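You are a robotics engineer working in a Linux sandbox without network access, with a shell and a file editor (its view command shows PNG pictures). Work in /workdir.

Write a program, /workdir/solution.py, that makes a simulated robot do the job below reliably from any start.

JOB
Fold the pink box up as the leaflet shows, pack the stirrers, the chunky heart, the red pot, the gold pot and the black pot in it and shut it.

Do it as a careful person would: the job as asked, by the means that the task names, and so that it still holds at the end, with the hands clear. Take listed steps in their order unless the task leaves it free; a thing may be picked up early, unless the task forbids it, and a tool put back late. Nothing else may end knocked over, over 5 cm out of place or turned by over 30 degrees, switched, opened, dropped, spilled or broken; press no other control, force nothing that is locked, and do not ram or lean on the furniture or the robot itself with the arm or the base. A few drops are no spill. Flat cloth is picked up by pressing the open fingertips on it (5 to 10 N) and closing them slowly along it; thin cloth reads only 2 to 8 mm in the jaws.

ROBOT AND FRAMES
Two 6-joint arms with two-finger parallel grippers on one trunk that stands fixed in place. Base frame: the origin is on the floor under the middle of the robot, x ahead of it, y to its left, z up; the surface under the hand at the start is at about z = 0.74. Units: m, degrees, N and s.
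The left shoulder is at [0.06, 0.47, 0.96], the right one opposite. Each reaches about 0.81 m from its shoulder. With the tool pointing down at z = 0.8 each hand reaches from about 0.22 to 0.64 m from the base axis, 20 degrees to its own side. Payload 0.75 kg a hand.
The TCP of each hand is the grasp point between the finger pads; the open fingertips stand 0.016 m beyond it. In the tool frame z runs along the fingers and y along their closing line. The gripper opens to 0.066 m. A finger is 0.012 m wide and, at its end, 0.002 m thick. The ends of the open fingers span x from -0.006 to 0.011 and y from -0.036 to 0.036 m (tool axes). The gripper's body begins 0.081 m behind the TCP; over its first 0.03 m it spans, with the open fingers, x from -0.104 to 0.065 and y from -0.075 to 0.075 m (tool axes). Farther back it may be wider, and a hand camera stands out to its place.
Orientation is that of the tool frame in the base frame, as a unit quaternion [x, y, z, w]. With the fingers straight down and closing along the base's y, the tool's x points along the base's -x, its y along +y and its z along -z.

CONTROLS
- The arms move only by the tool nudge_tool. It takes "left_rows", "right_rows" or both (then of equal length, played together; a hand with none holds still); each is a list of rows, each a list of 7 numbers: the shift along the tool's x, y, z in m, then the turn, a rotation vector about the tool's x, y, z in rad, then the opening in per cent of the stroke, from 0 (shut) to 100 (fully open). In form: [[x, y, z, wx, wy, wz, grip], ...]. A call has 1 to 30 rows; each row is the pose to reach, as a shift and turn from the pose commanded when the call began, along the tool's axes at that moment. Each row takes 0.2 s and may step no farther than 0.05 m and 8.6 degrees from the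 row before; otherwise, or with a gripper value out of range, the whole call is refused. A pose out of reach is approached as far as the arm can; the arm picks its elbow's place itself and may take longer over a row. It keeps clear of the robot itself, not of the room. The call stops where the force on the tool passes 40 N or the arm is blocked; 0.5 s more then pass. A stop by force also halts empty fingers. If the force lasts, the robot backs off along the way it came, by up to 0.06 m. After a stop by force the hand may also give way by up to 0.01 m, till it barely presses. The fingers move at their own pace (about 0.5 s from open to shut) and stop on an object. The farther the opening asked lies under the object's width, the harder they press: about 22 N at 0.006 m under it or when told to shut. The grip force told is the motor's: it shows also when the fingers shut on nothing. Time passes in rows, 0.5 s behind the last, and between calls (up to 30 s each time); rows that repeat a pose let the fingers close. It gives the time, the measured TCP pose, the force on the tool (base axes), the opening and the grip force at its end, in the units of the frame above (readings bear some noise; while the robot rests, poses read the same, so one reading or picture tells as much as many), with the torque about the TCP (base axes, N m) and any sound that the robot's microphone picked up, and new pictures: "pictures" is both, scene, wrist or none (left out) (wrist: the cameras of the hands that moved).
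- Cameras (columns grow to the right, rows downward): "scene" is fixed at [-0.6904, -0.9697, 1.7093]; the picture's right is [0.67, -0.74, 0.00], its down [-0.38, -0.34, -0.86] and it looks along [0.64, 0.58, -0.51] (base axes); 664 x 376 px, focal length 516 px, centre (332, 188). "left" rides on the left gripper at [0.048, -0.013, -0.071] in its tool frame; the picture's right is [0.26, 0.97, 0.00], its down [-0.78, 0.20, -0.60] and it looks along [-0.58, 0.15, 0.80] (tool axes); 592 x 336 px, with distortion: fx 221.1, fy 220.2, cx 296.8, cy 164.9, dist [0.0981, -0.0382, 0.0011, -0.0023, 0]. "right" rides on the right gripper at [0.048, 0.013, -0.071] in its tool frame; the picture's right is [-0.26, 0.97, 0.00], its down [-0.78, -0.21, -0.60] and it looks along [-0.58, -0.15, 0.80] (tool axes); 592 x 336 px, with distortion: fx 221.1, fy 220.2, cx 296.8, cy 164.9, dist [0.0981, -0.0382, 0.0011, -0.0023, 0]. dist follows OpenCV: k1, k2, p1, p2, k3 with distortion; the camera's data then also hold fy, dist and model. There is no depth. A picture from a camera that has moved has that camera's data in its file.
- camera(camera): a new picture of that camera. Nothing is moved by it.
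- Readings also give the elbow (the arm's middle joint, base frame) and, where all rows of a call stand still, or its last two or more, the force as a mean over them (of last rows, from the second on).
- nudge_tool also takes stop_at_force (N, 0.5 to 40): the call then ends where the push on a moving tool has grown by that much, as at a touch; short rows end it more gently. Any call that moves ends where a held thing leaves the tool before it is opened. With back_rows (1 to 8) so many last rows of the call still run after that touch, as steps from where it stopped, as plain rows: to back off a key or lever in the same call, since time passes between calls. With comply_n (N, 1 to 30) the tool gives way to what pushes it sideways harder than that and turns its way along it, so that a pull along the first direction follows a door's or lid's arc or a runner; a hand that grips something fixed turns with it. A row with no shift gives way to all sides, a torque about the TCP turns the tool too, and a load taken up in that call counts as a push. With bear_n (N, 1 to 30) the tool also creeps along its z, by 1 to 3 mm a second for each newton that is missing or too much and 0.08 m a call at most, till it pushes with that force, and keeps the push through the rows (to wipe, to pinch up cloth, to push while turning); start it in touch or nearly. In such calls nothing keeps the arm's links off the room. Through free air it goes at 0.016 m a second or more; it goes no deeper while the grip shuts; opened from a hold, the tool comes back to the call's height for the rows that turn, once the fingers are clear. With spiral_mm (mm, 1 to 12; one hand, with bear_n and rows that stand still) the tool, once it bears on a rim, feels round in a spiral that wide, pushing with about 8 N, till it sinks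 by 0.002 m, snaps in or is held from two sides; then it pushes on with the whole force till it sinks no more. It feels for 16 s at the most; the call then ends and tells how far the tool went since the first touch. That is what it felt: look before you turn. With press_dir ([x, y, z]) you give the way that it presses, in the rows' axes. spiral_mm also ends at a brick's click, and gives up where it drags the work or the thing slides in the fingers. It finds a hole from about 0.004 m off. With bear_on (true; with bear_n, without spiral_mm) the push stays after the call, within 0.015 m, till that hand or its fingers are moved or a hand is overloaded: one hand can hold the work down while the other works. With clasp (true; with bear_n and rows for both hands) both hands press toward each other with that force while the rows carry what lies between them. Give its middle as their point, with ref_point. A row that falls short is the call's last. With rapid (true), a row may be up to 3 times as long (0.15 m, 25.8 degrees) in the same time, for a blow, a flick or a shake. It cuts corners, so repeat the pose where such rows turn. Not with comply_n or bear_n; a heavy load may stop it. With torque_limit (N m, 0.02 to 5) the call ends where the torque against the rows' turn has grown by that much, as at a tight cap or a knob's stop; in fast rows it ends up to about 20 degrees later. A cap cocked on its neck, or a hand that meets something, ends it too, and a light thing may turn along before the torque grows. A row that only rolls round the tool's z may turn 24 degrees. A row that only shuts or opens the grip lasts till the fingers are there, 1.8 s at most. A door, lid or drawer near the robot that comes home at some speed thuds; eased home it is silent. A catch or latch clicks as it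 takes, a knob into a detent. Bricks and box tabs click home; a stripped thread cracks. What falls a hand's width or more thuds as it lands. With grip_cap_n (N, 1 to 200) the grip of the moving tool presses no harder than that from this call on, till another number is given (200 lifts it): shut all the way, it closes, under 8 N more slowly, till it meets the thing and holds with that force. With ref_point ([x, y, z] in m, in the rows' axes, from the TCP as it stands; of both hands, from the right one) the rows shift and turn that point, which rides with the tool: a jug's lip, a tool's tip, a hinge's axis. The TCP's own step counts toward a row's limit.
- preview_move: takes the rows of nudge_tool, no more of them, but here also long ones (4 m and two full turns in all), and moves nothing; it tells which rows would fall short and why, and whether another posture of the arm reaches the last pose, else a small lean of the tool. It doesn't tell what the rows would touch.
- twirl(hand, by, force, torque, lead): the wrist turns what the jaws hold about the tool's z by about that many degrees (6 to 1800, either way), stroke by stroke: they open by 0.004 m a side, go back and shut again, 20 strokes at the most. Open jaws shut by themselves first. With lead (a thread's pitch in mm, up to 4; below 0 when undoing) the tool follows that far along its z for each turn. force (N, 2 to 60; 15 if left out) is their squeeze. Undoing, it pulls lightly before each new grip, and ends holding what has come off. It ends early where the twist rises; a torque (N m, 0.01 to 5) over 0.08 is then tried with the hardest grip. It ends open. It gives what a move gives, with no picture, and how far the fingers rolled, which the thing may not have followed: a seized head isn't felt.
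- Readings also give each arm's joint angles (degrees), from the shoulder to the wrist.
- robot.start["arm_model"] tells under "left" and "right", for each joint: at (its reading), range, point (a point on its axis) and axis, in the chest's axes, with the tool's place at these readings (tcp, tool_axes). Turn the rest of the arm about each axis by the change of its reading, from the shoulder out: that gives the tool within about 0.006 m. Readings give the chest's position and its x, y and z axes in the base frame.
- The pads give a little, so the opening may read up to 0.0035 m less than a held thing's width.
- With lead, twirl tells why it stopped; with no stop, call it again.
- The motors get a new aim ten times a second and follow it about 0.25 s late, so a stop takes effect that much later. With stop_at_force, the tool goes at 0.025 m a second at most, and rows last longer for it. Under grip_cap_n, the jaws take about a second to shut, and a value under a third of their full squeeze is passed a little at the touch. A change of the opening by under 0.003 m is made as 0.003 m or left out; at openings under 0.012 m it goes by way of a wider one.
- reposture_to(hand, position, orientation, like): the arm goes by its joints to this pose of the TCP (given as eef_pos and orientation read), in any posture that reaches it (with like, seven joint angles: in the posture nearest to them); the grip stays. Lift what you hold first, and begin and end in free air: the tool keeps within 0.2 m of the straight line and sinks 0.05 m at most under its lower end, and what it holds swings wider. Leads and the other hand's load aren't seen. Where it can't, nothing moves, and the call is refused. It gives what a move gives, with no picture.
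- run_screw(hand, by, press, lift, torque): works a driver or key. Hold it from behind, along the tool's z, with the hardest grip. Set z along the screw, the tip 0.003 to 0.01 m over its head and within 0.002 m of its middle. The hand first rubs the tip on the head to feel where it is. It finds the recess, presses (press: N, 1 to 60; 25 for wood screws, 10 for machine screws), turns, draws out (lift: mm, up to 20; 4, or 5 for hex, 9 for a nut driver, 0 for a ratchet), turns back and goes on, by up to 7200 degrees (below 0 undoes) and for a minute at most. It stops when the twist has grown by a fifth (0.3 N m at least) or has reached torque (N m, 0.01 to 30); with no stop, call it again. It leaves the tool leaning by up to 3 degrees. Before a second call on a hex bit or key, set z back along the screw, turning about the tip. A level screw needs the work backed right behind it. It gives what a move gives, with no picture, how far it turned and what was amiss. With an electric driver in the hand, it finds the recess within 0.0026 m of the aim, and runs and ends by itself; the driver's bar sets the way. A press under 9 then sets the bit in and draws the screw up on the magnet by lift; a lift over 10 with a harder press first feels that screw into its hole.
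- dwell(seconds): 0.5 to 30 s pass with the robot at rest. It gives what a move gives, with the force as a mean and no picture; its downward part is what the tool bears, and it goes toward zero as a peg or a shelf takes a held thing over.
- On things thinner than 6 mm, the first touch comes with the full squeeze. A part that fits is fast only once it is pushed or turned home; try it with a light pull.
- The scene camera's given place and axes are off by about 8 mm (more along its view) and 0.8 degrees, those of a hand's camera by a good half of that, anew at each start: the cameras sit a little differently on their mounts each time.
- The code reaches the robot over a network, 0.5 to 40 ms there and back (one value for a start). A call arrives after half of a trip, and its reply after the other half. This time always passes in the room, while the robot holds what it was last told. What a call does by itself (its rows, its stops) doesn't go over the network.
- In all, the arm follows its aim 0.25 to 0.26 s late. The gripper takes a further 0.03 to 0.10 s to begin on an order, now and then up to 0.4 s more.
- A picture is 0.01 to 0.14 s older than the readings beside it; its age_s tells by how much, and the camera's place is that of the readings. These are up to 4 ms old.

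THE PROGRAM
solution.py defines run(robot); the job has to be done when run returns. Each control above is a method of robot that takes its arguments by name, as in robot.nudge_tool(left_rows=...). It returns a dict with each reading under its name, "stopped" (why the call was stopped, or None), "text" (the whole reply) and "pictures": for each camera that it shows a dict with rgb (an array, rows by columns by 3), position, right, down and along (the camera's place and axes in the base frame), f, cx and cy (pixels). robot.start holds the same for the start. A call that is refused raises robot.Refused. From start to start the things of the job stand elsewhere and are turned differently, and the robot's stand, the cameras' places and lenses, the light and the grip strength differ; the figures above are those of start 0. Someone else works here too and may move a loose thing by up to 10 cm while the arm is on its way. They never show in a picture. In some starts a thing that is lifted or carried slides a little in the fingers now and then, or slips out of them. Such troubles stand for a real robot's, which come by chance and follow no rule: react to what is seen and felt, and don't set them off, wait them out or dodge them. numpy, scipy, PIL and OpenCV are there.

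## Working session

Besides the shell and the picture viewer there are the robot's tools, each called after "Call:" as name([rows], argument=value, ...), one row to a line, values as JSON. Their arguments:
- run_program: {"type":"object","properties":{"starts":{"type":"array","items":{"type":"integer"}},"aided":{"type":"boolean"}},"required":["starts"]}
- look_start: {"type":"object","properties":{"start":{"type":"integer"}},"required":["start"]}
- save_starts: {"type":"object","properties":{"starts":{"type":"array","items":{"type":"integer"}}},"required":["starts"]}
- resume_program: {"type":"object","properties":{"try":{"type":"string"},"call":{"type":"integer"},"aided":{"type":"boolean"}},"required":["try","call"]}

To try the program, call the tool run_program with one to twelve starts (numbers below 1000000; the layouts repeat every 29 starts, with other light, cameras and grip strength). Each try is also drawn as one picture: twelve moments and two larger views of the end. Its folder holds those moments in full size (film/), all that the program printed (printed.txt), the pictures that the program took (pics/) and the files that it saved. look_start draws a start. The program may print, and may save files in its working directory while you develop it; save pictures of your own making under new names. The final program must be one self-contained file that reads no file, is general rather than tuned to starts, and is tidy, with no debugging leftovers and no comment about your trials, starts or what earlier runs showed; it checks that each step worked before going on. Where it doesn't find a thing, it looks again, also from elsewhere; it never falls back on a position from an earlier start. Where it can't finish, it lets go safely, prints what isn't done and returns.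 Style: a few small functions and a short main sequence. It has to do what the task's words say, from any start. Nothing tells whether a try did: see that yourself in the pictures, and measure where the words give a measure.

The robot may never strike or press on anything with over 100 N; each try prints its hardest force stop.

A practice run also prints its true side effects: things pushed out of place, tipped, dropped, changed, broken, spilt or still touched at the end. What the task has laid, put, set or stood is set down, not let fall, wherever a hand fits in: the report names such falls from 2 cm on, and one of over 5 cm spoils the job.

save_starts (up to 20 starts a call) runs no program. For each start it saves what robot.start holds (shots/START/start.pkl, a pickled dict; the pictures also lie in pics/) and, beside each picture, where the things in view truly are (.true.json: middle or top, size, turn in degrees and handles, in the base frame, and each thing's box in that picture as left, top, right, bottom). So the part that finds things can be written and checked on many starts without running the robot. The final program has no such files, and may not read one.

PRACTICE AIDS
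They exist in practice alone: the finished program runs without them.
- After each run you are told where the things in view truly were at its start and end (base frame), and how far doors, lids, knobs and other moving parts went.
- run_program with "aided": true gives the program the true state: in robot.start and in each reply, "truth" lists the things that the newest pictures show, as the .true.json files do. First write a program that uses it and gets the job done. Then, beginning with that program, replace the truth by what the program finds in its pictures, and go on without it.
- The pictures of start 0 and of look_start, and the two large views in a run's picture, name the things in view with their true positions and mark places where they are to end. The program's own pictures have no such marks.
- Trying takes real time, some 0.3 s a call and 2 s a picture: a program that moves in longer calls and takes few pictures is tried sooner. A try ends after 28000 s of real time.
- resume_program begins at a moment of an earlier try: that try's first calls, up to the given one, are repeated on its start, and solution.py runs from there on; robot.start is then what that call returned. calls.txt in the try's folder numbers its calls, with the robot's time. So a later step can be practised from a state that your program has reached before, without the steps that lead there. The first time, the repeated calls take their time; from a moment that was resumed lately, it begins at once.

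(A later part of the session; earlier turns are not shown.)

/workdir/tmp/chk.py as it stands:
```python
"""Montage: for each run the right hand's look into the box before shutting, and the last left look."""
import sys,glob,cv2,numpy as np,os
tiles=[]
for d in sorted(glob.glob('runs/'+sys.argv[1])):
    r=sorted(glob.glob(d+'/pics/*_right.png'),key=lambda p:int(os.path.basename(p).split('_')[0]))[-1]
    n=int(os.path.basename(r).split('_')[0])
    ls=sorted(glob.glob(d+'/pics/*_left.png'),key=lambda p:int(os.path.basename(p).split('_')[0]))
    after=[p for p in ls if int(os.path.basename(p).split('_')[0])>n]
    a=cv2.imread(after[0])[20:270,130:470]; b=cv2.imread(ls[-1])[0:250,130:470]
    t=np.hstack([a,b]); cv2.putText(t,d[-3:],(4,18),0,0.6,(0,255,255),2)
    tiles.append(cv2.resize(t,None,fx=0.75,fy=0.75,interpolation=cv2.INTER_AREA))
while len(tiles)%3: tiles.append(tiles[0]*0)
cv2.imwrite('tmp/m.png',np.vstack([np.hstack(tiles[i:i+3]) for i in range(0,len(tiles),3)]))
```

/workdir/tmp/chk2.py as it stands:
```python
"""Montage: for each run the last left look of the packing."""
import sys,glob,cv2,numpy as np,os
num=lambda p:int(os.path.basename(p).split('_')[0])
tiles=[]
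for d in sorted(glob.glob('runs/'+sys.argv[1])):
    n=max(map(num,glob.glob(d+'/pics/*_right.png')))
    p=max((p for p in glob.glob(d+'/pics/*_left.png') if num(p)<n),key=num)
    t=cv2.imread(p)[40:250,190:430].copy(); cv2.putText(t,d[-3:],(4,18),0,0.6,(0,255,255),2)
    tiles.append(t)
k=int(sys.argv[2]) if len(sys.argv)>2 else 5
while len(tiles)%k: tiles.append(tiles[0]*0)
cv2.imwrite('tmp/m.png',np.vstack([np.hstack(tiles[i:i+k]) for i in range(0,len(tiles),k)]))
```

View /workdir/tmp/m.png

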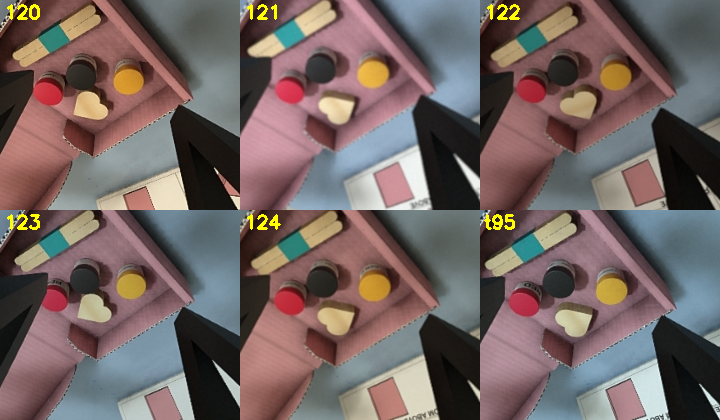

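Call:
run_program(starts=[125,126,127,128,129,130,131,132,133,134])

```text
start 125: the program ran to its end; ended at 1446 s after 736 calls; force stops 0; side effects: none; picture: runs/084_start125/film.png
truly, at the start (base frame, m): pink box middle [0.446, -0.141, 0.741], turned 158.0 degrees; stirrers middle [0.477, 0.207, 0.748], turned 13.0 degrees; pink box inside top [0.446, -0.142, 0.743], turned 158.0 degrees; chunky heart middle [0.331, 0.122, 0.749], turned -47.0 degrees; red pot middle [0.543, 0.113, 0.755], turned 64.0 degrees; gold pot middle [0.345, 0.326, 0.755], turned 81.0 degrees; black pot middle [0.654, 0.201, 0.755], turned -97.0 degrees; pink box right side middle [0.333, -0.095, 0.741], turned to 0.0 degrees (shut 90.0, open 0.0); pink box right front ear middle [0.376, 0.009, 0.741], turned to -0.0 degrees (shut 90.0, open 0.0); pink box right back ear middle [0.291, -0.198, 0.741], turned to 0.0 degrees (shut 90.0, open 0.0); pink box front wall middle [0.489, -0.037, 0.741], turned to -0.0 degrees (shut 90.0, open 0.0); pink box wall top middle [0.5, -0.01, 0.741], turned to -0.0 degrees (shut 90.0, open 0.0); pink box back wall middle [0.404, -0.245, 0.741], turned to -0.0 degrees (shut 90.0, open 0.0); pink box inner wall middle [0.511, 0.016, 0.741], turned to -0.0 degrees (shut 90.0, open 0.0); pink box right lid wing middle [0.259, -0.304, 0.741], turned to 0.0 degrees (shut 90.0, open 0.0); pink box lid middle [0.363, -0.344, 0.741], turned to 0.0 degrees (shut 90.0, open 0.0)
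truly, at the end (base frame, m): pink box back wall middle [0.373, -0.152, 0.767], turned to 87.7 degrees (shut 90.0, open 0.0); pink box lid middle [0.372, -0.072, 0.789], turned to 94.6 degrees (shut 90.0, open 0.0); pink box wall top middle [0.371, 0.019, 0.792], turned to 91.4 degrees (shut 90.0, open 0.0); pink box right lid wing middle [0.281, -0.07, 0.769], turned to 92.4 degrees (shut 90.0, open 0.0); pink box right side middle [0.275, -0.066, 0.767], turned to 89.7 degrees (shut 90.0, open 0.0); pink box front wall middle [0.371, 0.022, 0.767], turned to 89.5 degrees (shut 90.0, open 0.0); pink box inner wall middle [0.371, 0.016, 0.767], turned to 88.9 degrees (shut 90.0, open 0.0); pink box left side middle [0.468, -0.064, 0.767], turned to 89.7 degrees (shut 90.0, open 0.0)
truly, parts that move: pink box right side turns from 90 (shut) to 0 (open) degrees: 0 at the start, 0 to 128.4 on the way, 89.7 at the end; pink box right front ear turns from 90 (shut) to 0 (open) degrees: -0 at the start, -0.9 to 147.2 on the way, 89.6 at the end; pink box right back ear turns from 90 (shut) to 0 (open) degrees: 0 at the start, -0.9 to 148.4 on the way, 89.5 at the end; pink box front wall turns from 90 (shut) to 0 (open) degrees: -0 at the start, -2 to 90.6 on the way, 89.5 at the end; pink box wall top turns from 90 (shut) to 0 (open) degrees: -0 at the start, -0.1 to 93.8 on the way, 91.4 at the end; pink box back wall turns from 90 (shut) to 0 (open) degrees: -0 at the start, -0.6 to 90.5 on the way, 87.7 at the end; pink box inner wall turns from 90 (shut) to 0 (open) degrees: -0 at the start, -0.8 to 109.5 on the way, 88.9 at the end; pink box right lid wing turns from 90 (shut) to 0 (open) degrees: 0 at the start, 0 to 155.3 on the way, 92.4 at the end

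start 126: the program ran to its end; ended at 1439 s after 711 calls; force stops 0; side effects: none; picture: runs/084_start126/film.png
truly, at the start (base frame, m): pink box middle [0.427, -0.152, 0.741], turned 175.0 degrees; stirrers middle [0.451, 0.107, 0.748], turned -165.0 degrees; pink box inside top [0.427, -0.153, 0.743], turned 175.0 degrees; chunky heart middle [0.325, 0.323, 0.749], turned 41.0 degrees; red pot middle [0.317, 0.232, 0.755], turned 138.0 degrees; gold pot middle [0.639, 0.244, 0.755], turned 167.0 degrees; black pot middle [0.493, 0.285, 0.755], turned 2.0 degrees; pink box right front ear middle [0.315, -0.029, 0.741], turned to -0.0 degrees (shut 90.0, open 0.0); pink box front wall middle [0.437, -0.04, 0.741], turned to -0.0 degrees (shut 90.0, open 0.0); pink box wall top middle [0.439, -0.011, 0.741], turned to -0.0 degrees (shut 90.0, open 0.0); pink box inner wall middle [0.442, 0.017, 0.741], turned to -0.0 degrees (shut 90.0, open 0.0); pink box right side middle [0.305, -0.141, 0.741], turned to 0.0 degrees (shut 90.0, open 0.0); pink box left front ear middle [0.558, -0.05, 0.741], turned to -0.0 degrees (shut 90.0, open 0.0); pink box right back ear middle [0.296, -0.252, 0.741], turned to 0.0 degrees (shut 90.0, open 0.0); pink box left side middle [0.549, -0.162, 0.741], turned to 0.0 degrees (shut 90.0, open 0.0); pink box back wall middle [0.417, -0.263, 0.741], turned to -0.0 degrees (shut 90.0, open 0.0)
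truly, at the end (base frame, m): pink box back wall middle [0.371, -0.156, 0.767], turned to 87.7 degrees (shut 90.0, open 0.0); pink box lid middle [0.371, -0.075, 0.789], turned to 94.6 degrees (shut 90.0, open 0.0); pink box wall top middle [0.372, 0.015, 0.793], turned to 89.4 degrees (shut 90.0, open 0.0); pink box right lid wing middle [0.279, -0.073, 0.769], turned to 88.0 degrees (shut 90.0, open 0.0); pink box right side middle [0.275, -0.068, 0.767], turned to 89.7 degrees (shut 90.0, open 0.0); pink box front wall middle [0.372, 0.018, 0.767], turned to 89.4 degrees (shut 90.0, open 0.0); pink box inner wall middle [0.372, 0.011, 0.767], turned to 89.8 degrees (shut 90.0, open 0.0); pink box left side middle [0.468, -0.069, 0.767], turned to 89.7 degrees (shut 90.0, open 0.0)
truly, parts that move: pink box right front ear turns from 90 (shut) to 0 (open) degrees: -0 at the start, -0.6 to 147.9 on the way, 89.6 at the end; pink box front wall turns from 90 (shut) to 0 (open) degrees: -0 at the start, -2 to 91.1 on the way, 89.4 at the end; pink box wall top turns from 90 (shut) to 0 (open) degrees: -0 at the start, -0.1 to 93 on the way, 89.4 at the end; pink box inner wall turns from 90 (shut) to 0 (open) degrees: -0 at the start, -0.8 to 109.9 on the way, 89.8 at the end; pink box right side turns from 90 (shut) to 0 (open) degrees: 0 at the start, 0 to 131.7 on the way, 89.7 at the end; pink box left front ear turns from 90 (shut) to 0 (open) degrees: -0 at the start, -16.4 to 144.7 on the way, 89.6 at the end; pink box right back ear turns from 90 (shut) to 0 (open) degrees: 0 at the start, -0.6 to 148.2 on the way, 89.5 at the end; pink box left side turns from 90 (shut) to 0 (open) degrees: 0 at the start, 0 to 141.8 on the way, 89.7 at the end

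start 127: the program ran to its end; ended at 1442 s after 719 calls; force stops 0; side effects: none; picture: runs/084_start127/film.png
truly, at the start (base frame, m): pink box middle [0.345, -0.037, 0.741], turned 166.0 degrees; pink box inside top [0.344, -0.039, 0.743], turned 166.0 degrees; chunky heart middle [0.427, 0.291, 0.749], turned -54.0 degrees; red pot middle [0.362, 0.205, 0.755], turned 173.0 degrees; black pot middle [0.507, 0.189, 0.755], turned -34.0 degrees; pink box back wall middle [0.318, -0.146, 0.741], turned to -0.0 degrees (shut 90.0, open 0.0); pink box front wall middle [0.372, 0.072, 0.741], turned to -0.0 degrees (shut 90.0, open 0.0); pink box left side middle [0.463, -0.067, 0.741], turned to 0.0 degrees (shut 90.0, open 0.0); pink box right side middle [0.226, -0.008, 0.741], turned to 0.0 degrees (shut 90.0, open 0.0); pink box wall top middle [0.379, 0.1, 0.741], turned to -0.0 degrees (shut 90.0, open 0.0); pink box left back ear middle [0.436, -0.175, 0.741], turned to 0.0 degrees (shut 90.0, open 0.0); pink box right back ear middle [0.199, -0.116, 0.741], turned to 0.0 degrees (shut 90.0, open 0.0); pink box left front ear middle [0.49, 0.042, 0.741], turned to -0.0 degrees (shut 90.0, open 0.0); pink box right front ear middle [0.254, 0.101, 0.741], turned to -0.0 degrees (shut 90.0, open 0.0); pink box inner wall middle [0.386, 0.127, 0.741], turned to -0.0 degrees (shut 90.0, open 0.0); pink box lid middle [0.292, -0.25, 0.741], turned to -0.0 degrees (shut 90.0, open 0.0)
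truly, at the end (base frame, m): pink box back wall middle [0.373, -0.155, 0.767], turned to 87.7 degrees (shut 90.0, open 0.0); pink box lid middle [0.374, -0.074, 0.789], turned to 94.6 degrees (shut 90.0, open 0.0); pink box wall top middle [0.374, 0.016, 0.793], turned to 88.7 degrees (shut 90.0, open 0.0); pink box right lid wing middle [0.282, -0.071, 0.769], turned to 91.0 degrees (shut 90.0, open 0.0); pink box right side middle [0.277, -0.067, 0.767], turned to 89.7 degrees (shut 90.0, open 0.0); pink box front wall middle [0.374, 0.02, 0.767], turned to 89.4 degrees (shut 90.0, open 0.0); pink box inner wall middle [0.374, 0.013, 0.768], turned to 90.5 degrees (shut 90.0, open 0.0); pink box left side middle [0.471, -0.068, 0.767], turned to 89.7 degrees (shut 90.0, open 0.0)
truly, parts that move: pink box back wall turns from 90 (shut) to 0 (open) degrees: -0 at the start, -1.3 to 90.5 on the way, 87.7 at the end; pink box front wall turns from 90 (shut) to 0 (open) degrees: -0 at the start, -1.6 to 90.9 on the way, 89.4 at the end; pink box left side turns from 90 (shut) to 0 (open) degrees: 0 at the start, 0 to 141 on the way, 89.7 at the end; pink box right side turns from 90 (shut) to 0 (open) degrees: 0 at the start, 0 to 134.4 on the way, 89.7 at the end; pink box wall top turns from 90 (shut) to 0 (open) degrees: -0 at the start, -0.1 to 92 on the way, 88.7 at the end; pink box left back ear turns from 90 (shut) to 0 (open) degrees: 0 at the start, -13.3 to 146.3 on the way, 89.5 at the end; pink box right back ear turns from 90 (shut) to 0 (open) degrees: 0 at the start, -0.3 to 148.2 on the way, 89.5 at the end; pink box left front ear turns from 90 (shut) to 0 (open) degrees: -0 at the start, -13.3 to 145.5 on the way, 89.6 at the end

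start 128: the program ran to its end; ended at 1432 s after 731 calls; force stops 0; side effects: none; picture: runs/084_start128/film.png
truly, at the start (base frame, m): pink box middle [0.416, -0.146, 0.741], turned -162.0 degrees; stirrers middle [0.558, 0.147, 0.748], turned -102.0 degrees; pink box inside top [0.416, -0.147, 0.743], turned -162.0 degrees; chunky heart middle [0.297, 0.311, 0.749], turned 22.0 degrees; red pot middle [0.332, 0.107, 0.755], turned -100.0 degrees; gold pot middle [0.457, 0.299, 0.755], turned -162.0 degrees; black pot middle [0.416, 0.12, 0.755], turned -158.0 degrees; pink box right front ear middle [0.265, -0.077, 0.741], turned to -0.0 degrees (shut 90.0, open 0.0); pink box right side middle [0.3, -0.184, 0.741], turned to 0.0 degrees (shut 90.0, open 0.0); pink box front wall middle [0.381, -0.039, 0.741], turned to -0.0 degrees (shut 90.0, open 0.0); pink box wall top middle [0.372, -0.012, 0.741], turned to -0.0 degrees (shut 90.0, open 0.0); pink box inner wall middle [0.363, 0.015, 0.741], turned to -0.0 degrees (shut 90.0, open 0.0); pink box right back ear middle [0.334, -0.29, 0.741], turned to 0.0 degrees (shut 90.0, open 0.0); pink box left front ear middle [0.497, -0.001, 0.741], turned to -0.0 degrees (shut 90.0, open 0.0); pink box back wall middle [0.451, -0.253, 0.741], turned to -0.0 degrees (shut 90.0, open 0.0); pink box left side middle [0.532, -0.108, 0.741], turned to 0.0 degrees (shut 90.0, open 0.0)
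truly, at the end (base frame, m): pink box middle [0.379, -0.069, 0.741], turned 179.0 degrees; pink box back wall middle [0.377, -0.157, 0.767], turned to 87.7 degrees (shut 90.0, open 0.0); pink box lid middle [0.378, -0.076, 0.789], turned to 94.6 degrees (shut 90.0, open 0.0); pink box wall top middle [0.38, 0.014, 0.793], turned to 88.6 degrees (shut 90.0, open 0.0); pink box right lid wing middle [0.287, -0.073, 0.769], turned to 92.7 degrees (shut 90.0, open 0.0); pink box right side middle [0.282, -0.068, 0.767], turned to 89.7 degrees (shut 90.0, open 0.0); pink box front wall middle [0.38, 0.017, 0.767], turned to 89.4 degrees (shut 90.0, open 0.0); pink box inner wall middle [0.38, 0.01, 0.768], turned to 90.6 degrees (shut 90.0, open 0.0); pink box lid flap middle [0.38, 0.006, 0.765], turned to 85.1 degrees (shut 90.0, open 0.0); pink box left side middle [0.475, -0.071, 0.767], turned to 89.7 degrees (shut 90.0, open 0.0)
truly, parts that move: pink box right front ear turns from 90 (shut) to 0 (open) degrees: -0 at the start, -1.4 to 147.6 on the way, 89.6 at the end; pink box right side turns from 90 (shut) to 0 (open) degrees: 0 at the start, 0 to 131.9 on the way, 89.7 at the end; pink box front wall turns from 90 (shut) to 0 (open) degrees: -0 at the start, -0.7 to 90.7 on the way, 89.4 at the end; pink box wall top turns from 90 (shut) to 0 (open) degrees: -0 at the start, -0.1 to 92.4 on the way, 88.6 at the end; pink box inner wall turns from 90 (shut) to 0 (open) degrees: -0 at the start, -1.2 to 109.8 on the way, 90.6 at the end; pink box right back ear turns from 90 (shut) to 0 (open) degrees: 0 at the start, -1.4 to 147.8 on the way, 89.5 at the end; pink box left front ear turns from 90 (shut) to 0 (open) degrees: -0 at the start, -14.7 to 147.2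 on the way, 89.6 at the end; pink box back wall turns from 90 (shut) to 0 (open) degrees: -0 at the start, -0.8 to 90.5 on the way, 87.7 at the end

start 129: the program ran to its end; ended at 1435 s after 728 calls; force stops 0; side effects: none; picture: runs/084_start129/film.png
truly, at the start (base frame, m): pink box middle [0.393, -0.103, 0.741], turned -168.0 degrees; stirrers middle [0.418, 0.23, 0.748], turned 139.0 degrees; pink box inside top [0.393, -0.105, 0.743], turned -168.0 degrees; red pot middle [0.356, 0.388, 0.755], turned -101.0 degrees; gold pot middle [0.301, 0.194, 0.755], turned 132.0 degrees; black pot middle [0.322, 0.128, 0.755], turned -91.0 degrees; pink box right front ear middle [0.25, -0.019, 0.741], turned to -0.0 degrees (shut 90.0, open 0.0); pink box right side middle [0.274, -0.129, 0.741], turned to 0.0 degrees (shut 90.0, open 0.0); pink box front wall middle [0.369, 0.007, 0.741], turned to -0.0 degrees (shut 90.0, open 0.0); pink box wall top middle [0.363, 0.035, 0.741], turned to -0.0 degrees (shut 90.0, open 0.0); pink box inner wall middle [0.357, 0.062, 0.741], turned to -0.0 degrees (shut 90.0, open 0.0); pink box right back ear middle [0.298, -0.238, 0.741], turned to 0.0 degrees (shut 90.0, open 0.0); pink box back wall middle [0.417, -0.213, 0.741], turned to -0.0 degrees (shut 90.0, open 0.0); pink box left front ear middle [0.488, 0.033, 0.741], turned to -0.0 degrees (shut 90.0, open 0.0); pink box left side middle [0.512, -0.077, 0.741], turned to 0.0 degrees (shut 90.0, open 0.0); pink box left back ear middle [0.536, -0.186, 0.741], turned to 0.0 degrees (shut 90.0, open 0.0)
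truly, at the end (base frame, m): pink box back wall middle [0.373, -0.148, 0.767], turned to 87.7 degrees (shut 90.0, open 0.0); pink box lid middle [0.372, -0.067, 0.789], turned to 94.6 degrees (shut 90.0, open 0.0); pink box wall top middle [0.371, 0.024, 0.793], turned to 89.8 degrees (shut 90.0, open 0.0); pink box right lid wing middle [0.28, -0.066, 0.769], turned to 89.5 degrees (shut 90.0, open 0.0); pink box right side middle [0.276, -0.061, 0.767], turned to 89.7 degrees (shut 90.0, open 0.0); pink box front wall middle [0.371, 0.027, 0.767], turned to 89.4 degrees (shut 90.0, open 0.0); pink box inner wall middle [0.371, 0.02, 0.767], turned to 89.4 degrees (shut 90.0, open 0.0); pink box left side middle [0.469, -0.059, 0.767], turned to 89.7 degrees (shut 90.0, open 0.0)
truly, parts that move: pink box right front ear turns from 90 (shut) to 0 (open) degrees: -0 at the start, -0.5 to 147.9 on the way, 89.6 at the end; pink box right side turns from 90 (shut) to 0 (open) degrees: 0 at the start, 0 to 128.1 on the way, 89.7 at the end; pink box front wall turns from 90 (shut) to 0 (open) degrees: -0 at the start, -1.7 to 90.7 on the way, 89.4 at the end; pink box wall top turns from 90 (shut) to 0 (open) degrees: -0 at the start, -0.1 to 93.1 on the way, 89.8 at the end; pink box inner wall turns from 90 (shut) to 0 (open) degrees: -0 at the start, -1 to 109.7 on the way, 89.4 at the end; pink box right back ear turns from 90 (shut) to 0 (open) degrees: 0 at the start, -0.6 to 148 on the way, 89.5 at the end; pink box back wall turns from 90 (shut) to 0 (open) degrees: -0 at the start, -1.7 to 90.5 on the way, 87.7 at the end; pink box left front ear turns from 90 (shut) to 0 (open) degrees: -0 at the start, -15 to 145.5 on the way, 89.6 at the end

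start 130: the program ran to its end; ended at 1431 s after 725 calls; force stops 0; side effects: none; picture: runs/084_start130/film.png
truly, at the start (base frame, m): pink box middle [0.429, -0.071, 0.741], turned -176.0 degrees; stirrers middle [0.536, 0.284, 0.748], turned -153.0 degrees; pink box inside top [0.43, -0.073, 0.743], turned -176.0 degrees; chunky heart middle [0.334, 0.336, 0.749], turned 42.0 degrees; red pot middle [0.452, 0.183, 0.755], turned 75.0 degrees; gold pot middle [0.299, 0.249, 0.755], turned 72.0 degrees; black pot middle [0.522, 0.186, 0.755], turned -121.0 degrees; pink box right side middle [0.308, -0.081, 0.741], turned to 0.0 degrees (shut 90.0, open 0.0); pink box right front ear middle [0.299, 0.031, 0.741], turned to -0.0 degrees (shut 90.0, open 0.0); pink box inner wall middle [0.416, 0.098, 0.741], turned to -0.0 degrees (shut 90.0, open 0.0); pink box front wall middle [0.421, 0.041, 0.741], turned to -0.0 degrees (shut 90.0, open 0.0); pink box right back ear middle [0.316, -0.192, 0.741], turned to 0.0 degrees (shut 90.0, open 0.0); pink box wall top middle [0.418, 0.069, 0.741], turned to -0.0 degrees (shut 90.0, open 0.0); pink box back wall middle [0.438, -0.183, 0.741], turned to -0.0 degrees (shut 90.0, open 0.0); pink box left front ear middle [0.542, 0.05, 0.741], turned to -0.0 degrees (shut 90.0, open 0.0); pink box left side middle [0.551, -0.062, 0.741], turned to 0.0 degrees (shut 90.0, open 0.0)
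truly, at the end (base frame, m): pink box middle [0.368, -0.06, 0.741], turned -179.0 degrees; pink box back wall middle [0.369, -0.148, 0.767], turned to 87.7 degrees (shut 90.0, open 0.0); pink box lid middle [0.368, -0.067, 0.789], turned to 94.6 degrees (shut 90.0, open 0.0); pink box wall top middle [0.368, 0.023, 0.793], turned to 90.4 degrees (shut 90.0, open 0.0); pink box right lid wing middle [0.277, -0.066, 0.769], turned to 91.9 degrees (shut 90.0, open 0.0); pink box right side middle [0.272, -0.061, 0.767], turned to 89.7 degrees (shut 90.0, open 0.0); pink box front wall middle [0.368, 0.027, 0.767], turned to 89.4 degrees (shut 90.0, open 0.0); pink box inner wall middle [0.368, 0.019, 0.767], turned to 88.8 degrees (shut 90.0, open 0.0); pink box left side middle [0.465, -0.059, 0.767], turned to 89.7 degrees (shut 90.0, open 0.0)
truly, parts that move: pink box right side turns from 90 (shut) to 0 (open) degrees: 0 at the start, 0 to 125.7 on the way, 89.7 at the end; pink box right front ear turns from 90 (shut) to 0 (open) degrees: -0 at the start, -0.7 to 146.9 on the way, 89.6 at the end; pink box inner wall turns from 90 (shut) to 0 (open) degrees: -0 at the start, -0.9 to 109.6 on the way, 88.8 at the end; pink box front wall turns from 90 (shut) to 0 (open) degrees: -0 at the start, -1.6 to 90.6 on the way, 89.4 at the end; pink box right back ear turns from 90 (shut) to 0 (open) degrees: 0 at the start, -0.4 to 148 on the way, 89.5 at the end; pink box wall top turns from 90 (shut) to 0 (open) degrees: -0 at the start, -0.1 to 93.8 on the way, 90.4 at the end; pink box back wall turns from 90 (shut) to 0 (open) degrees: -0 at the start, -1.4 to 90.5 on the way, 87.7 at the end; pink box left front ear turns from 90 (shut) to 0 (open) degrees: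 -0 at the start, -16.1 to 146.5 on the way, 89.6 at the end

start 131: the program ran to its end; ended at 1359 s after 698 calls; force stops 1, the hardest at 40 N; side effects: none; picture: runs/084_start131/film.png
truly, at the start (base frame, m): pink box middle [0.293, -0.136, 0.741], turned 152.0 degrees; stirrers middle [0.445, 0.111, 0.748], turned 39.0 degrees; pink box inside top [0.292, -0.138, 0.743], turned 152.0 degrees; chunky heart middle [0.289, 0.336, 0.749], turned 176.0 degrees; red pot middle [0.284, 0.165, 0.755], turned 173.0 degrees; gold pot middle [0.333, 0.244, 0.755], turned 142.0 degrees; black pot middle [0.444, 0.3, 0.755], turned -108.0 degrees; pink box front wall middle [0.345, -0.037, 0.741], turned to -0.0 degrees (shut 90.0, open 0.0); pink box wall top middle [0.359, -0.012, 0.741], turned to -0.0 degrees (shut 90.0, open 0.0); pink box inner wall middle [0.372, 0.013, 0.741], turned to -0.0 degrees (shut 90.0, open 0.0); pink box left front ear middle [0.453, -0.094, 0.741], turned to -0.0 degrees (shut 90.0, open 0.0); pink box right front ear middle [0.238, 0.02, 0.741], turned to -0.0 degrees (shut 90.0, open 0.0); pink box left side middle [0.401, -0.194, 0.741], turned to 0.0 degrees (shut 90.0, open 0.0); pink box right side middle [0.185, -0.079, 0.741], turned to 0.0 degrees (shut 90.0, open 0.0); box leaflet middle [0.615, -0.062, 0.873], turned -90.0 degrees; pink box back wall middle [0.24, -0.236, 0.741], turned to -0.0 degrees (shut 90.0, open 0.0)
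truly, at the end (base frame, m): pink box back wall middle [0.373, -0.155, 0.767], turned to 87.7 degrees (shut 90.0, open 0.0); pink box lid middle [0.375, -0.074, 0.789], turned to 94.6 degrees (shut 90.0, open 0.0); pink box wall top middle [0.376, 0.016, 0.793], turned to 89.2 degrees (shut 90.0, open 0.0); pink box right lid wing middle [0.284, -0.07, 0.769], turned to 93.4 degrees (shut 90.0, open 0.0); pink box right side middle [0.278, -0.066, 0.767], turned to 89.7 degrees (shut 90.0, open 0.0); pink box front wall middle [0.376, 0.02, 0.767], turned to 89.5 degrees (shut 90.0, open 0.0); pink box inner wall middle [0.376, 0.013, 0.767], turned to 91.3 degrees (shut 90.0, open 0.0); pink box left side middle [0.471, -0.069, 0.767], turned to 89.7 degrees (shut 90.0, open 0.0); box leaflet middle [0.617, -0.062, 0.873], turned -90.0 degrees
truly, parts that move: pink box front wall turns from 90 (shut) to 0 (open) degrees: -0 at the start, -0.8 to 90.9 on the way, 89.5 at the end; pink box wall top turns from 90 (shut) to 0 (open) degrees: -0 at the start, -0.1 to 91 on the way, 89.2 at the end; pink box inner wall turns from 90 (shut) to 0 (open) degrees: -0 at the start, -1.3 to 110.2 on the way, 91.3 at the end; pink box left front ear turns from 90 (shut) to 0 (open) degrees: -0 at the start, -13.4 to 147.1 on the way, 89.6 at the end; pink box right front ear turns from 90 (shut) to 0 (open) degrees: -0 at the start, -0.5 to 147.5 on the way, 89.6 at the end; pink box left side turns from 90 (shut) to 0 (open) degrees: 0 at the start, 0 to 141.1 on the way, 89.7 at the end; pink box right side turns from 90 (shut) to 0 (open) degrees: 0 at the start, 0 to 128.7 on the way, 89.7 at the end; pink box back wall turns from 90 (shut) to 0 (open) degrees: -0 at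 the start, -0.1 to 90.5 on the way, 87.7 at the end

start 132: the program ran to its end; ended at 1506 s after 770 calls; force stops 0; side effects: none; picture: runs/084_start132/film.png
truly, at the start (base frame, m): pink box middle [0.366, -0.133, 0.741], turned 168.0 degrees; stirrers middle [0.503, 0.084, 0.748], turned -69.0 degrees; pink box inside top [0.366, -0.134, 0.743], turned 168.0 degrees; chunky heart middle [0.359, 0.142, 0.749], turned 98.0 degrees; red pot middle [0.337, 0.29, 0.755], turned -30.0 degrees; gold pot middle [0.413, 0.312, 0.755], turned -179.0 degrees; black pot middle [0.47, 0.315, 0.755], turned 169.0 degrees; pink box right side middle [0.247, -0.107, 0.741], turned to 0.0 degrees (shut 90.0, open 0.0); pink box right front ear middle [0.27, 0.003, 0.741], turned to -0.0 degrees (shut 90.0, open 0.0); pink box front wall middle [0.39, -0.023, 0.741], turned to -0.0 degrees (shut 90.0, open 0.0); pink box wall top middle [0.396, 0.005, 0.741], turned to -0.0 degrees (shut 90.0, open 0.0); pink box inner wall middle [0.402, 0.033, 0.741], turned to -0.0 degrees (shut 90.0, open 0.0); pink box right back ear middle [0.223, -0.216, 0.741], turned to 0.0 degrees (shut 90.0, open 0.0); pink box back wall middle [0.342, -0.242, 0.741], turned to -0.0 degrees (shut 90.0, open 0.0); pink box left side middle [0.485, -0.158, 0.741], turned to 0.0 degrees (shut 90.0, open 0.0); pink box left front ear middle [0.509, -0.048, 0.741], turned to -0.0 degrees (shut 90.0, open 0.0)
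truly, at the end (base frame, m): pink box back wall middle [0.375, -0.159, 0.767], turned to 87.7 degrees (shut 90.0, open 0.0); pink box lid middle [0.375, -0.078, 0.789], turned to 94.6 degrees (shut 90.0, open 0.0); pink box right lid wing middle [0.285, -0.075, 0.769], turned to 94.2 degrees (shut 90.0, open 0.0); pink box wall top middle [0.376, 0.012, 0.793], turned to 89.3 degrees (shut 90.0, open 0.0); pink box right side middle [0.279, -0.07, 0.767], turned to 89.7 degrees (shut 90.0, open 0.0); pink box front wall middle [0.376, 0.016, 0.767], turned to 89.4 degrees (shut 90.0, open 0.0); pink box inner wall middle [0.376, 0.009, 0.768], turned to 89.9 degrees (shut 90.0, open 0.0); pink box left side middle [0.472, -0.072, 0.767], turned to 89.7 degrees (shut 90.0, open 0.0)
truly, parts that move: pink box right side turns from 90 (shut) to 0 (open) degrees: 0 at the start, 0 to 134.6 on the way, 89.7 at the end; pink box right front ear turns from 90 (shut) to 0 (open) degrees: -0 at the start, -0.9 to 147.3 on the way, 89.6 at the end; pink box front wall turns from 90 (shut) to 0 (open) degrees: -0 at the start, -1.3 to 90.7 on the way, 89.4 at the end; pink box wall top turns from 90 (shut) to 0 (open) degrees: -0 at the start, -0.1 to 92.4 on the way, 89.3 at the end; pink box inner wall turns from 90 (shut) to 0 (open) degrees: -0 at the start, -1.5 to 109.9 on the way, 89.9 at the end; pink box right back ear turns from 90 (shut) to 0 (open) degrees: 0 at the start, -0.9 to 148.1 on the way, 89.5 at the end; pink box back wall turns from 90 (shut) to 0 (open) degrees: -0 at the start, -0.4 to 90.5 on the way, 87.7 at the end; pink box left side turns from 90 (shut) to 0 (open) degrees: 0 at the start, 0 to 142.1 on the way, 89.7 at the end

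start 133: the program ran to its end; ended at 1417 s after 731 calls; force stops 0; side effects: none; picture: runs/084_start133/film.png
truly, at the start (base frame, m): pink box middle [0.367, -0.12, 0.741], turned 163.0 degrees; stirrers middle [0.55, 0.141, 0.748], turned -103.0 degrees; pink box inside top [0.367, -0.122, 0.743], turned 163.0 degrees; chunky heart middle [0.576, 0.313, 0.749], turned 178.0 degrees; red pot middle [0.38, 0.13, 0.755], turned -117.0 degrees; gold pot middle [0.315, 0.187, 0.755], turned 120.0 degrees; black pot middle [0.475, 0.199, 0.755], turned -55.0 degrees; pink box inner wall middle [0.417, 0.042, 0.741], turned to -0.0 degrees (shut 90.0, open 0.0); pink box right side middle [0.25, -0.084, 0.741], turned to 0.0 degrees (shut 90.0, open 0.0); pink box wall top middle [0.409, 0.015, 0.741], turned to -0.0 degrees (shut 90.0, open 0.0); pink box right front ear middle [0.284, 0.023, 0.741], turned to -0.0 degrees (shut 90.0, open 0.0); pink box front wall middle [0.4, -0.013, 0.741], turned to -0.0 degrees (shut 90.0, open 0.0); pink box back wall middle [0.334, -0.227, 0.741], turned to -0.0 degrees (shut 90.0, open 0.0); pink box right back ear middle [0.218, -0.191, 0.741], turned to 0.0 degrees (shut 90.0, open 0.0); pink box left side middle [0.484, -0.156, 0.741], turned to 0.0 degrees (shut 90.0, open 0.0); pink box left front ear middle [0.517, -0.048, 0.741], turned to -0.0 degrees (shut 90.0, open 0.0)
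truly, at the end (base frame, m): pink box middle [0.361, -0.07, 0.741], turned -180.0 degrees; pink box back wall middle [0.361, -0.157, 0.767], turned to 87.7 degrees (shut 90.0, open 0.0); pink box lid middle [0.361, -0.077, 0.789], turned to 94.6 degrees (shut 90.0, open 0.0); pink box wall top middle [0.361, 0.014, 0.793], turned to 89.7 degrees (shut 90.0, open 0.0); pink box right lid wing middle [0.268, -0.075, 0.769], turned to 88.0 degrees (shut 90.0, open 0.0); pink box right side middle [0.264, -0.07, 0.767], turned to 89.7 degrees (shut 90.0, open 0.0); pink box front wall middle [0.36, 0.017, 0.767], turned to 89.4 degrees (shut 90.0, open 0.0); pink box inner wall middle [0.361, 0.01, 0.767], turned to 89.5 degrees (shut 90.0, open 0.0); pink box lid flap middle [0.361, 0.006, 0.765], turned to 85.1 degrees (shut 90.0, open 0.0); pink box left side middle [0.457, -0.069, 0.767], turned to 89.7 degrees (shut 90.0, open 0.0)
truly, parts that move: pink box inner wall turns from 90 (shut) to 0 (open) degrees: -0 at the start, -1 to 109.7 on the way, 89.5 at the end; pink box right side turns from 90 (shut) to 0 (open) degrees: 0 at the start, 0 to 130.9 on the way, 89.7 at the end; pink box wall top turns from 90 (shut) to 0 (open) degrees: -0 at the start, -0.1 to 93.1 on the way, 89.7 at the end; pink box right front ear turns from 90 (shut) to 0 (open) degrees: -0 at the start, -0.4 to 147.6 on the way, 89.6 at the end; pink box front wall turns from 90 (shut) to 0 (open) degrees: -0 at the start, -1.6 to 90.7 on the way, 89.4 at the end; pink box back wall turns from 90 (shut) to 0 (open) degrees: -0 at the start, -0.7 to 90.5 on the way, 87.7 at the end; pink box right back ear turns from 90 (shut) to 0 (open) degrees: 0 at the start, 0 to 147.9 on the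 way, 89.5 at the end; pink box left side turns from 90 (shut) to 0 (open) degrees: 0 at the start, 0 to 142.5 on the way, 89.7 at the end

start 134: the program ran to its end; ended at 1435 s after 736 calls; force stops 0; side effects: none; picture: runs/084_start134/film.png
truly, at the start (base frame, m): pink box middle [0.412, -0.142, 0.741], turned -169.0 degrees; stirrers middle [0.283, 0.28, 0.748], turned -72.0 degrees; pink box inside top [0.412, -0.144, 0.743], turned -169.0 degrees; chunky heart middle [0.376, 0.243, 0.749], turned -104.0 degrees; red pot middle [0.318, 0.14, 0.755], turned -164.0 degrees; gold pot middle [0.58, 0.227, 0.755], turned 98.0 degrees; black pot middle [0.396, 0.155, 0.755], turned -22.0 degrees; pink box right front ear middle [0.271, -0.054, 0.741], turned to -0.0 degrees (shut 90.0, open 0.0); pink box front wall middle [0.391, -0.032, 0.741], turned to -0.0 degrees (shut 90.0, open 0.0); pink box wall top middle [0.386, -0.003, 0.741], turned to -0.0 degrees (shut 90.0, open 0.0); pink box right side middle [0.292, -0.165, 0.741], turned to 0.0 degrees (shut 90.0, open 0.0); pink box inner wall middle [0.381, 0.024, 0.741], turned to -0.0 degrees (shut 90.0, open 0.0); pink box right back ear middle [0.312, -0.274, 0.741], turned to 0.0 degrees (shut 90.0, open 0.0); pink box left front ear middle [0.511, -0.009, 0.741], turned to -0.0 degrees (shut 90.0, open 0.0); pink box back wall middle [0.432, -0.253, 0.741], turned to -0.0 degrees (shut 90.0, open 0.0); pink box left side middle [0.532, -0.12, 0.741], turned to 0.0 degrees (shut 90.0, open 0.0)
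truly, at the end (base frame, m): pink box back wall middle [0.38, -0.151, 0.767], turned to 87.7 degrees (shut 90.0, open 0.0); pink box lid middle [0.38, -0.071, 0.789], turned to 94.6 degrees (shut 90.0, open 0.0); pink box wall top middle [0.381, 0.02, 0.792], turned to 91.0 degrees (shut 90.0, open 0.0); pink box right lid wing middle [0.289, -0.068, 0.769], turned to 90.9 degrees (shut 90.0, open 0.0); pink box right side middle [0.284, -0.064, 0.767], turned to 89.7 degrees (shut 90.0, open 0.0); pink box front wall middle [0.381, 0.023, 0.767], turned to 89.5 degrees (shut 90.0, open 0.0); pink box inner wall middle [0.381, 0.016, 0.767], turned to 89.5 degrees (shut 90.0, open 0.0); pink box left side middle [0.477, -0.064, 0.767], turned to 89.7 degrees (shut 90.0, open 0.0)
truly, parts that move: pink box right front ear turns from 90 (shut) to 0 (open) degrees: -0 at the start, -0.1 to 148.3 on the way, 89.6 at the end; pink box front wall turns from 90 (shut) to 0 (open) degrees: -0 at the start, -1.7 to 90.7 on the way, 89.5 at the end; pink box wall top turns from 90 (shut) to 0 (open) degrees: -0 at the start, -0.1 to 93 on the way, 91 at the end; pink box right side turns from 90 (shut) to 0 (open) degrees: 0 at the start, 0 to 131.1 on the way, 89.7 at the end; pink box inner wall turns from 90 (shut) to 0 (open) degrees: -0 at the start, -0.8 to 109.6 on the way, 89.5 at the end; pink box right back ear turns from 90 (shut) to 0 (open) degrees: 0 at the start, 0 to 147.8 on the way, 89.5 at the end; pink box left front ear turns from 90 (shut) to 0 (open) degrees: -0 at the start, -16.1 to 143.7 on the way, 89.6 at the end; pink box back wall turns from 90 (shut) to 0 (open) degrees: -0 at the start, -0.6 to 90.5 on the way, 87.7 at the end
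```

```bash
cd /workdir; for d in runs/084_*; do echo "$d: $(cat $d/printed.txt | head -5)"; done; python3 tmp/chk2.py '084_*' 5 && cp tmp/m.png tmp/m_tray.png && python3 tmp/chk.py '084_*' && cp tmp/m.png tmp/m_shut.png; md5sum solution.py
```

```text
runs/084_start125: 
runs/084_start126: 
runs/084_start127: 
runs/084_start128: 
runs/084_start129: 
runs/084_start130: 
runs/084_start131: 
runs/084_start132: 
runs/084_start133: 
runs/084_start134: 
2f1229014eb2eec7f3c9e65a1398d0aa  solution.py
```

View /workdir/tmp/m_tray.png

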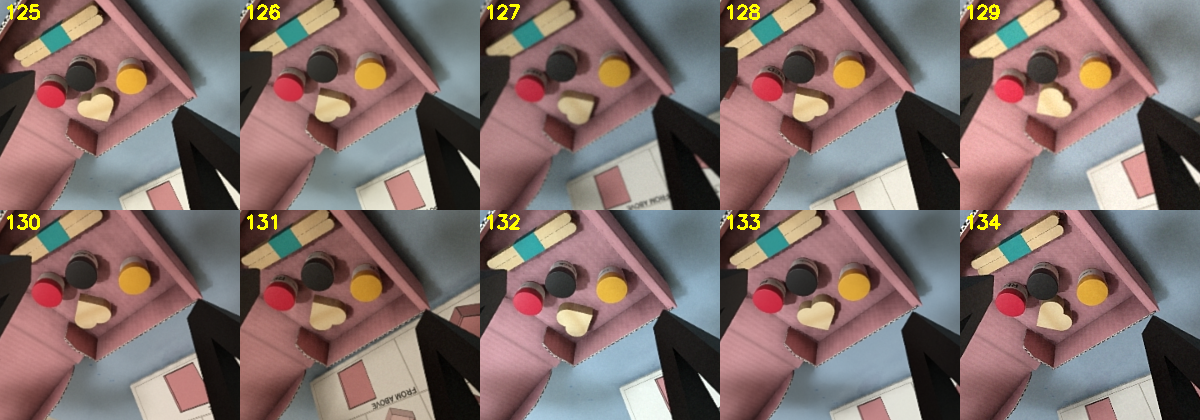

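View /workdir/tmp/m_shut.png

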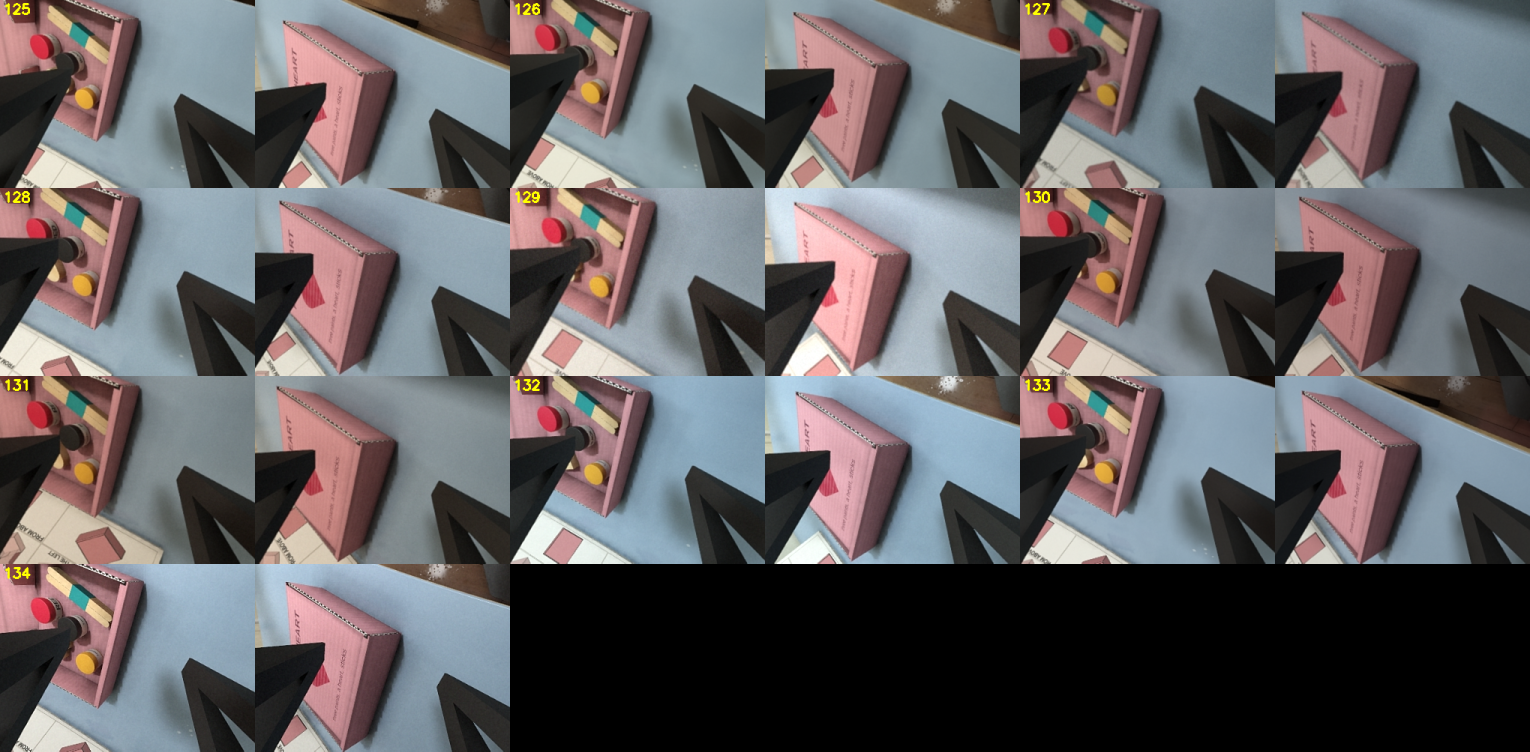

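```bash
cd /workdir && ls runs/084_start131 | head; grep -n -i "stop" runs/084_start131/calls.txt | grep -v -i "stop_at_force" | head -20; echo ----; head -5 runs/084_start131/calls.txt; echo ----; grep -n -i -E "truth|open\(|pickle|imwrite|debug|start [0-9]|trial|run [0-9]|TODO|np\.save|np\.load|time\.sleep" solution.py | head -20; echo ---; grep -n "^def \|^class " solution.py | wc -l; python3 -m pyflakes solution.py 2>&1 | head
```

```text
calls.txt
film
film.png
pics
printed.txt
solution.py
----
1 1.2 s reposture_to
2 2.0 s reposture_to
3 5.0 s nudge_tool
4 7.1 s nudge_tool
5 7.2 s camera
----
1618:    rig, todo = Rig(robot), list(STEPS)
1621:        while todo:
1622:            carry_out(todo[0], rig, box)
1623:            todo.pop(0)
1626:        print(f"Stopped: {trouble}. Not done:", ", ".join(step.__name__.replace("_", " ") for step in todo))
---
112
python3.13: No module named pyflakes
```

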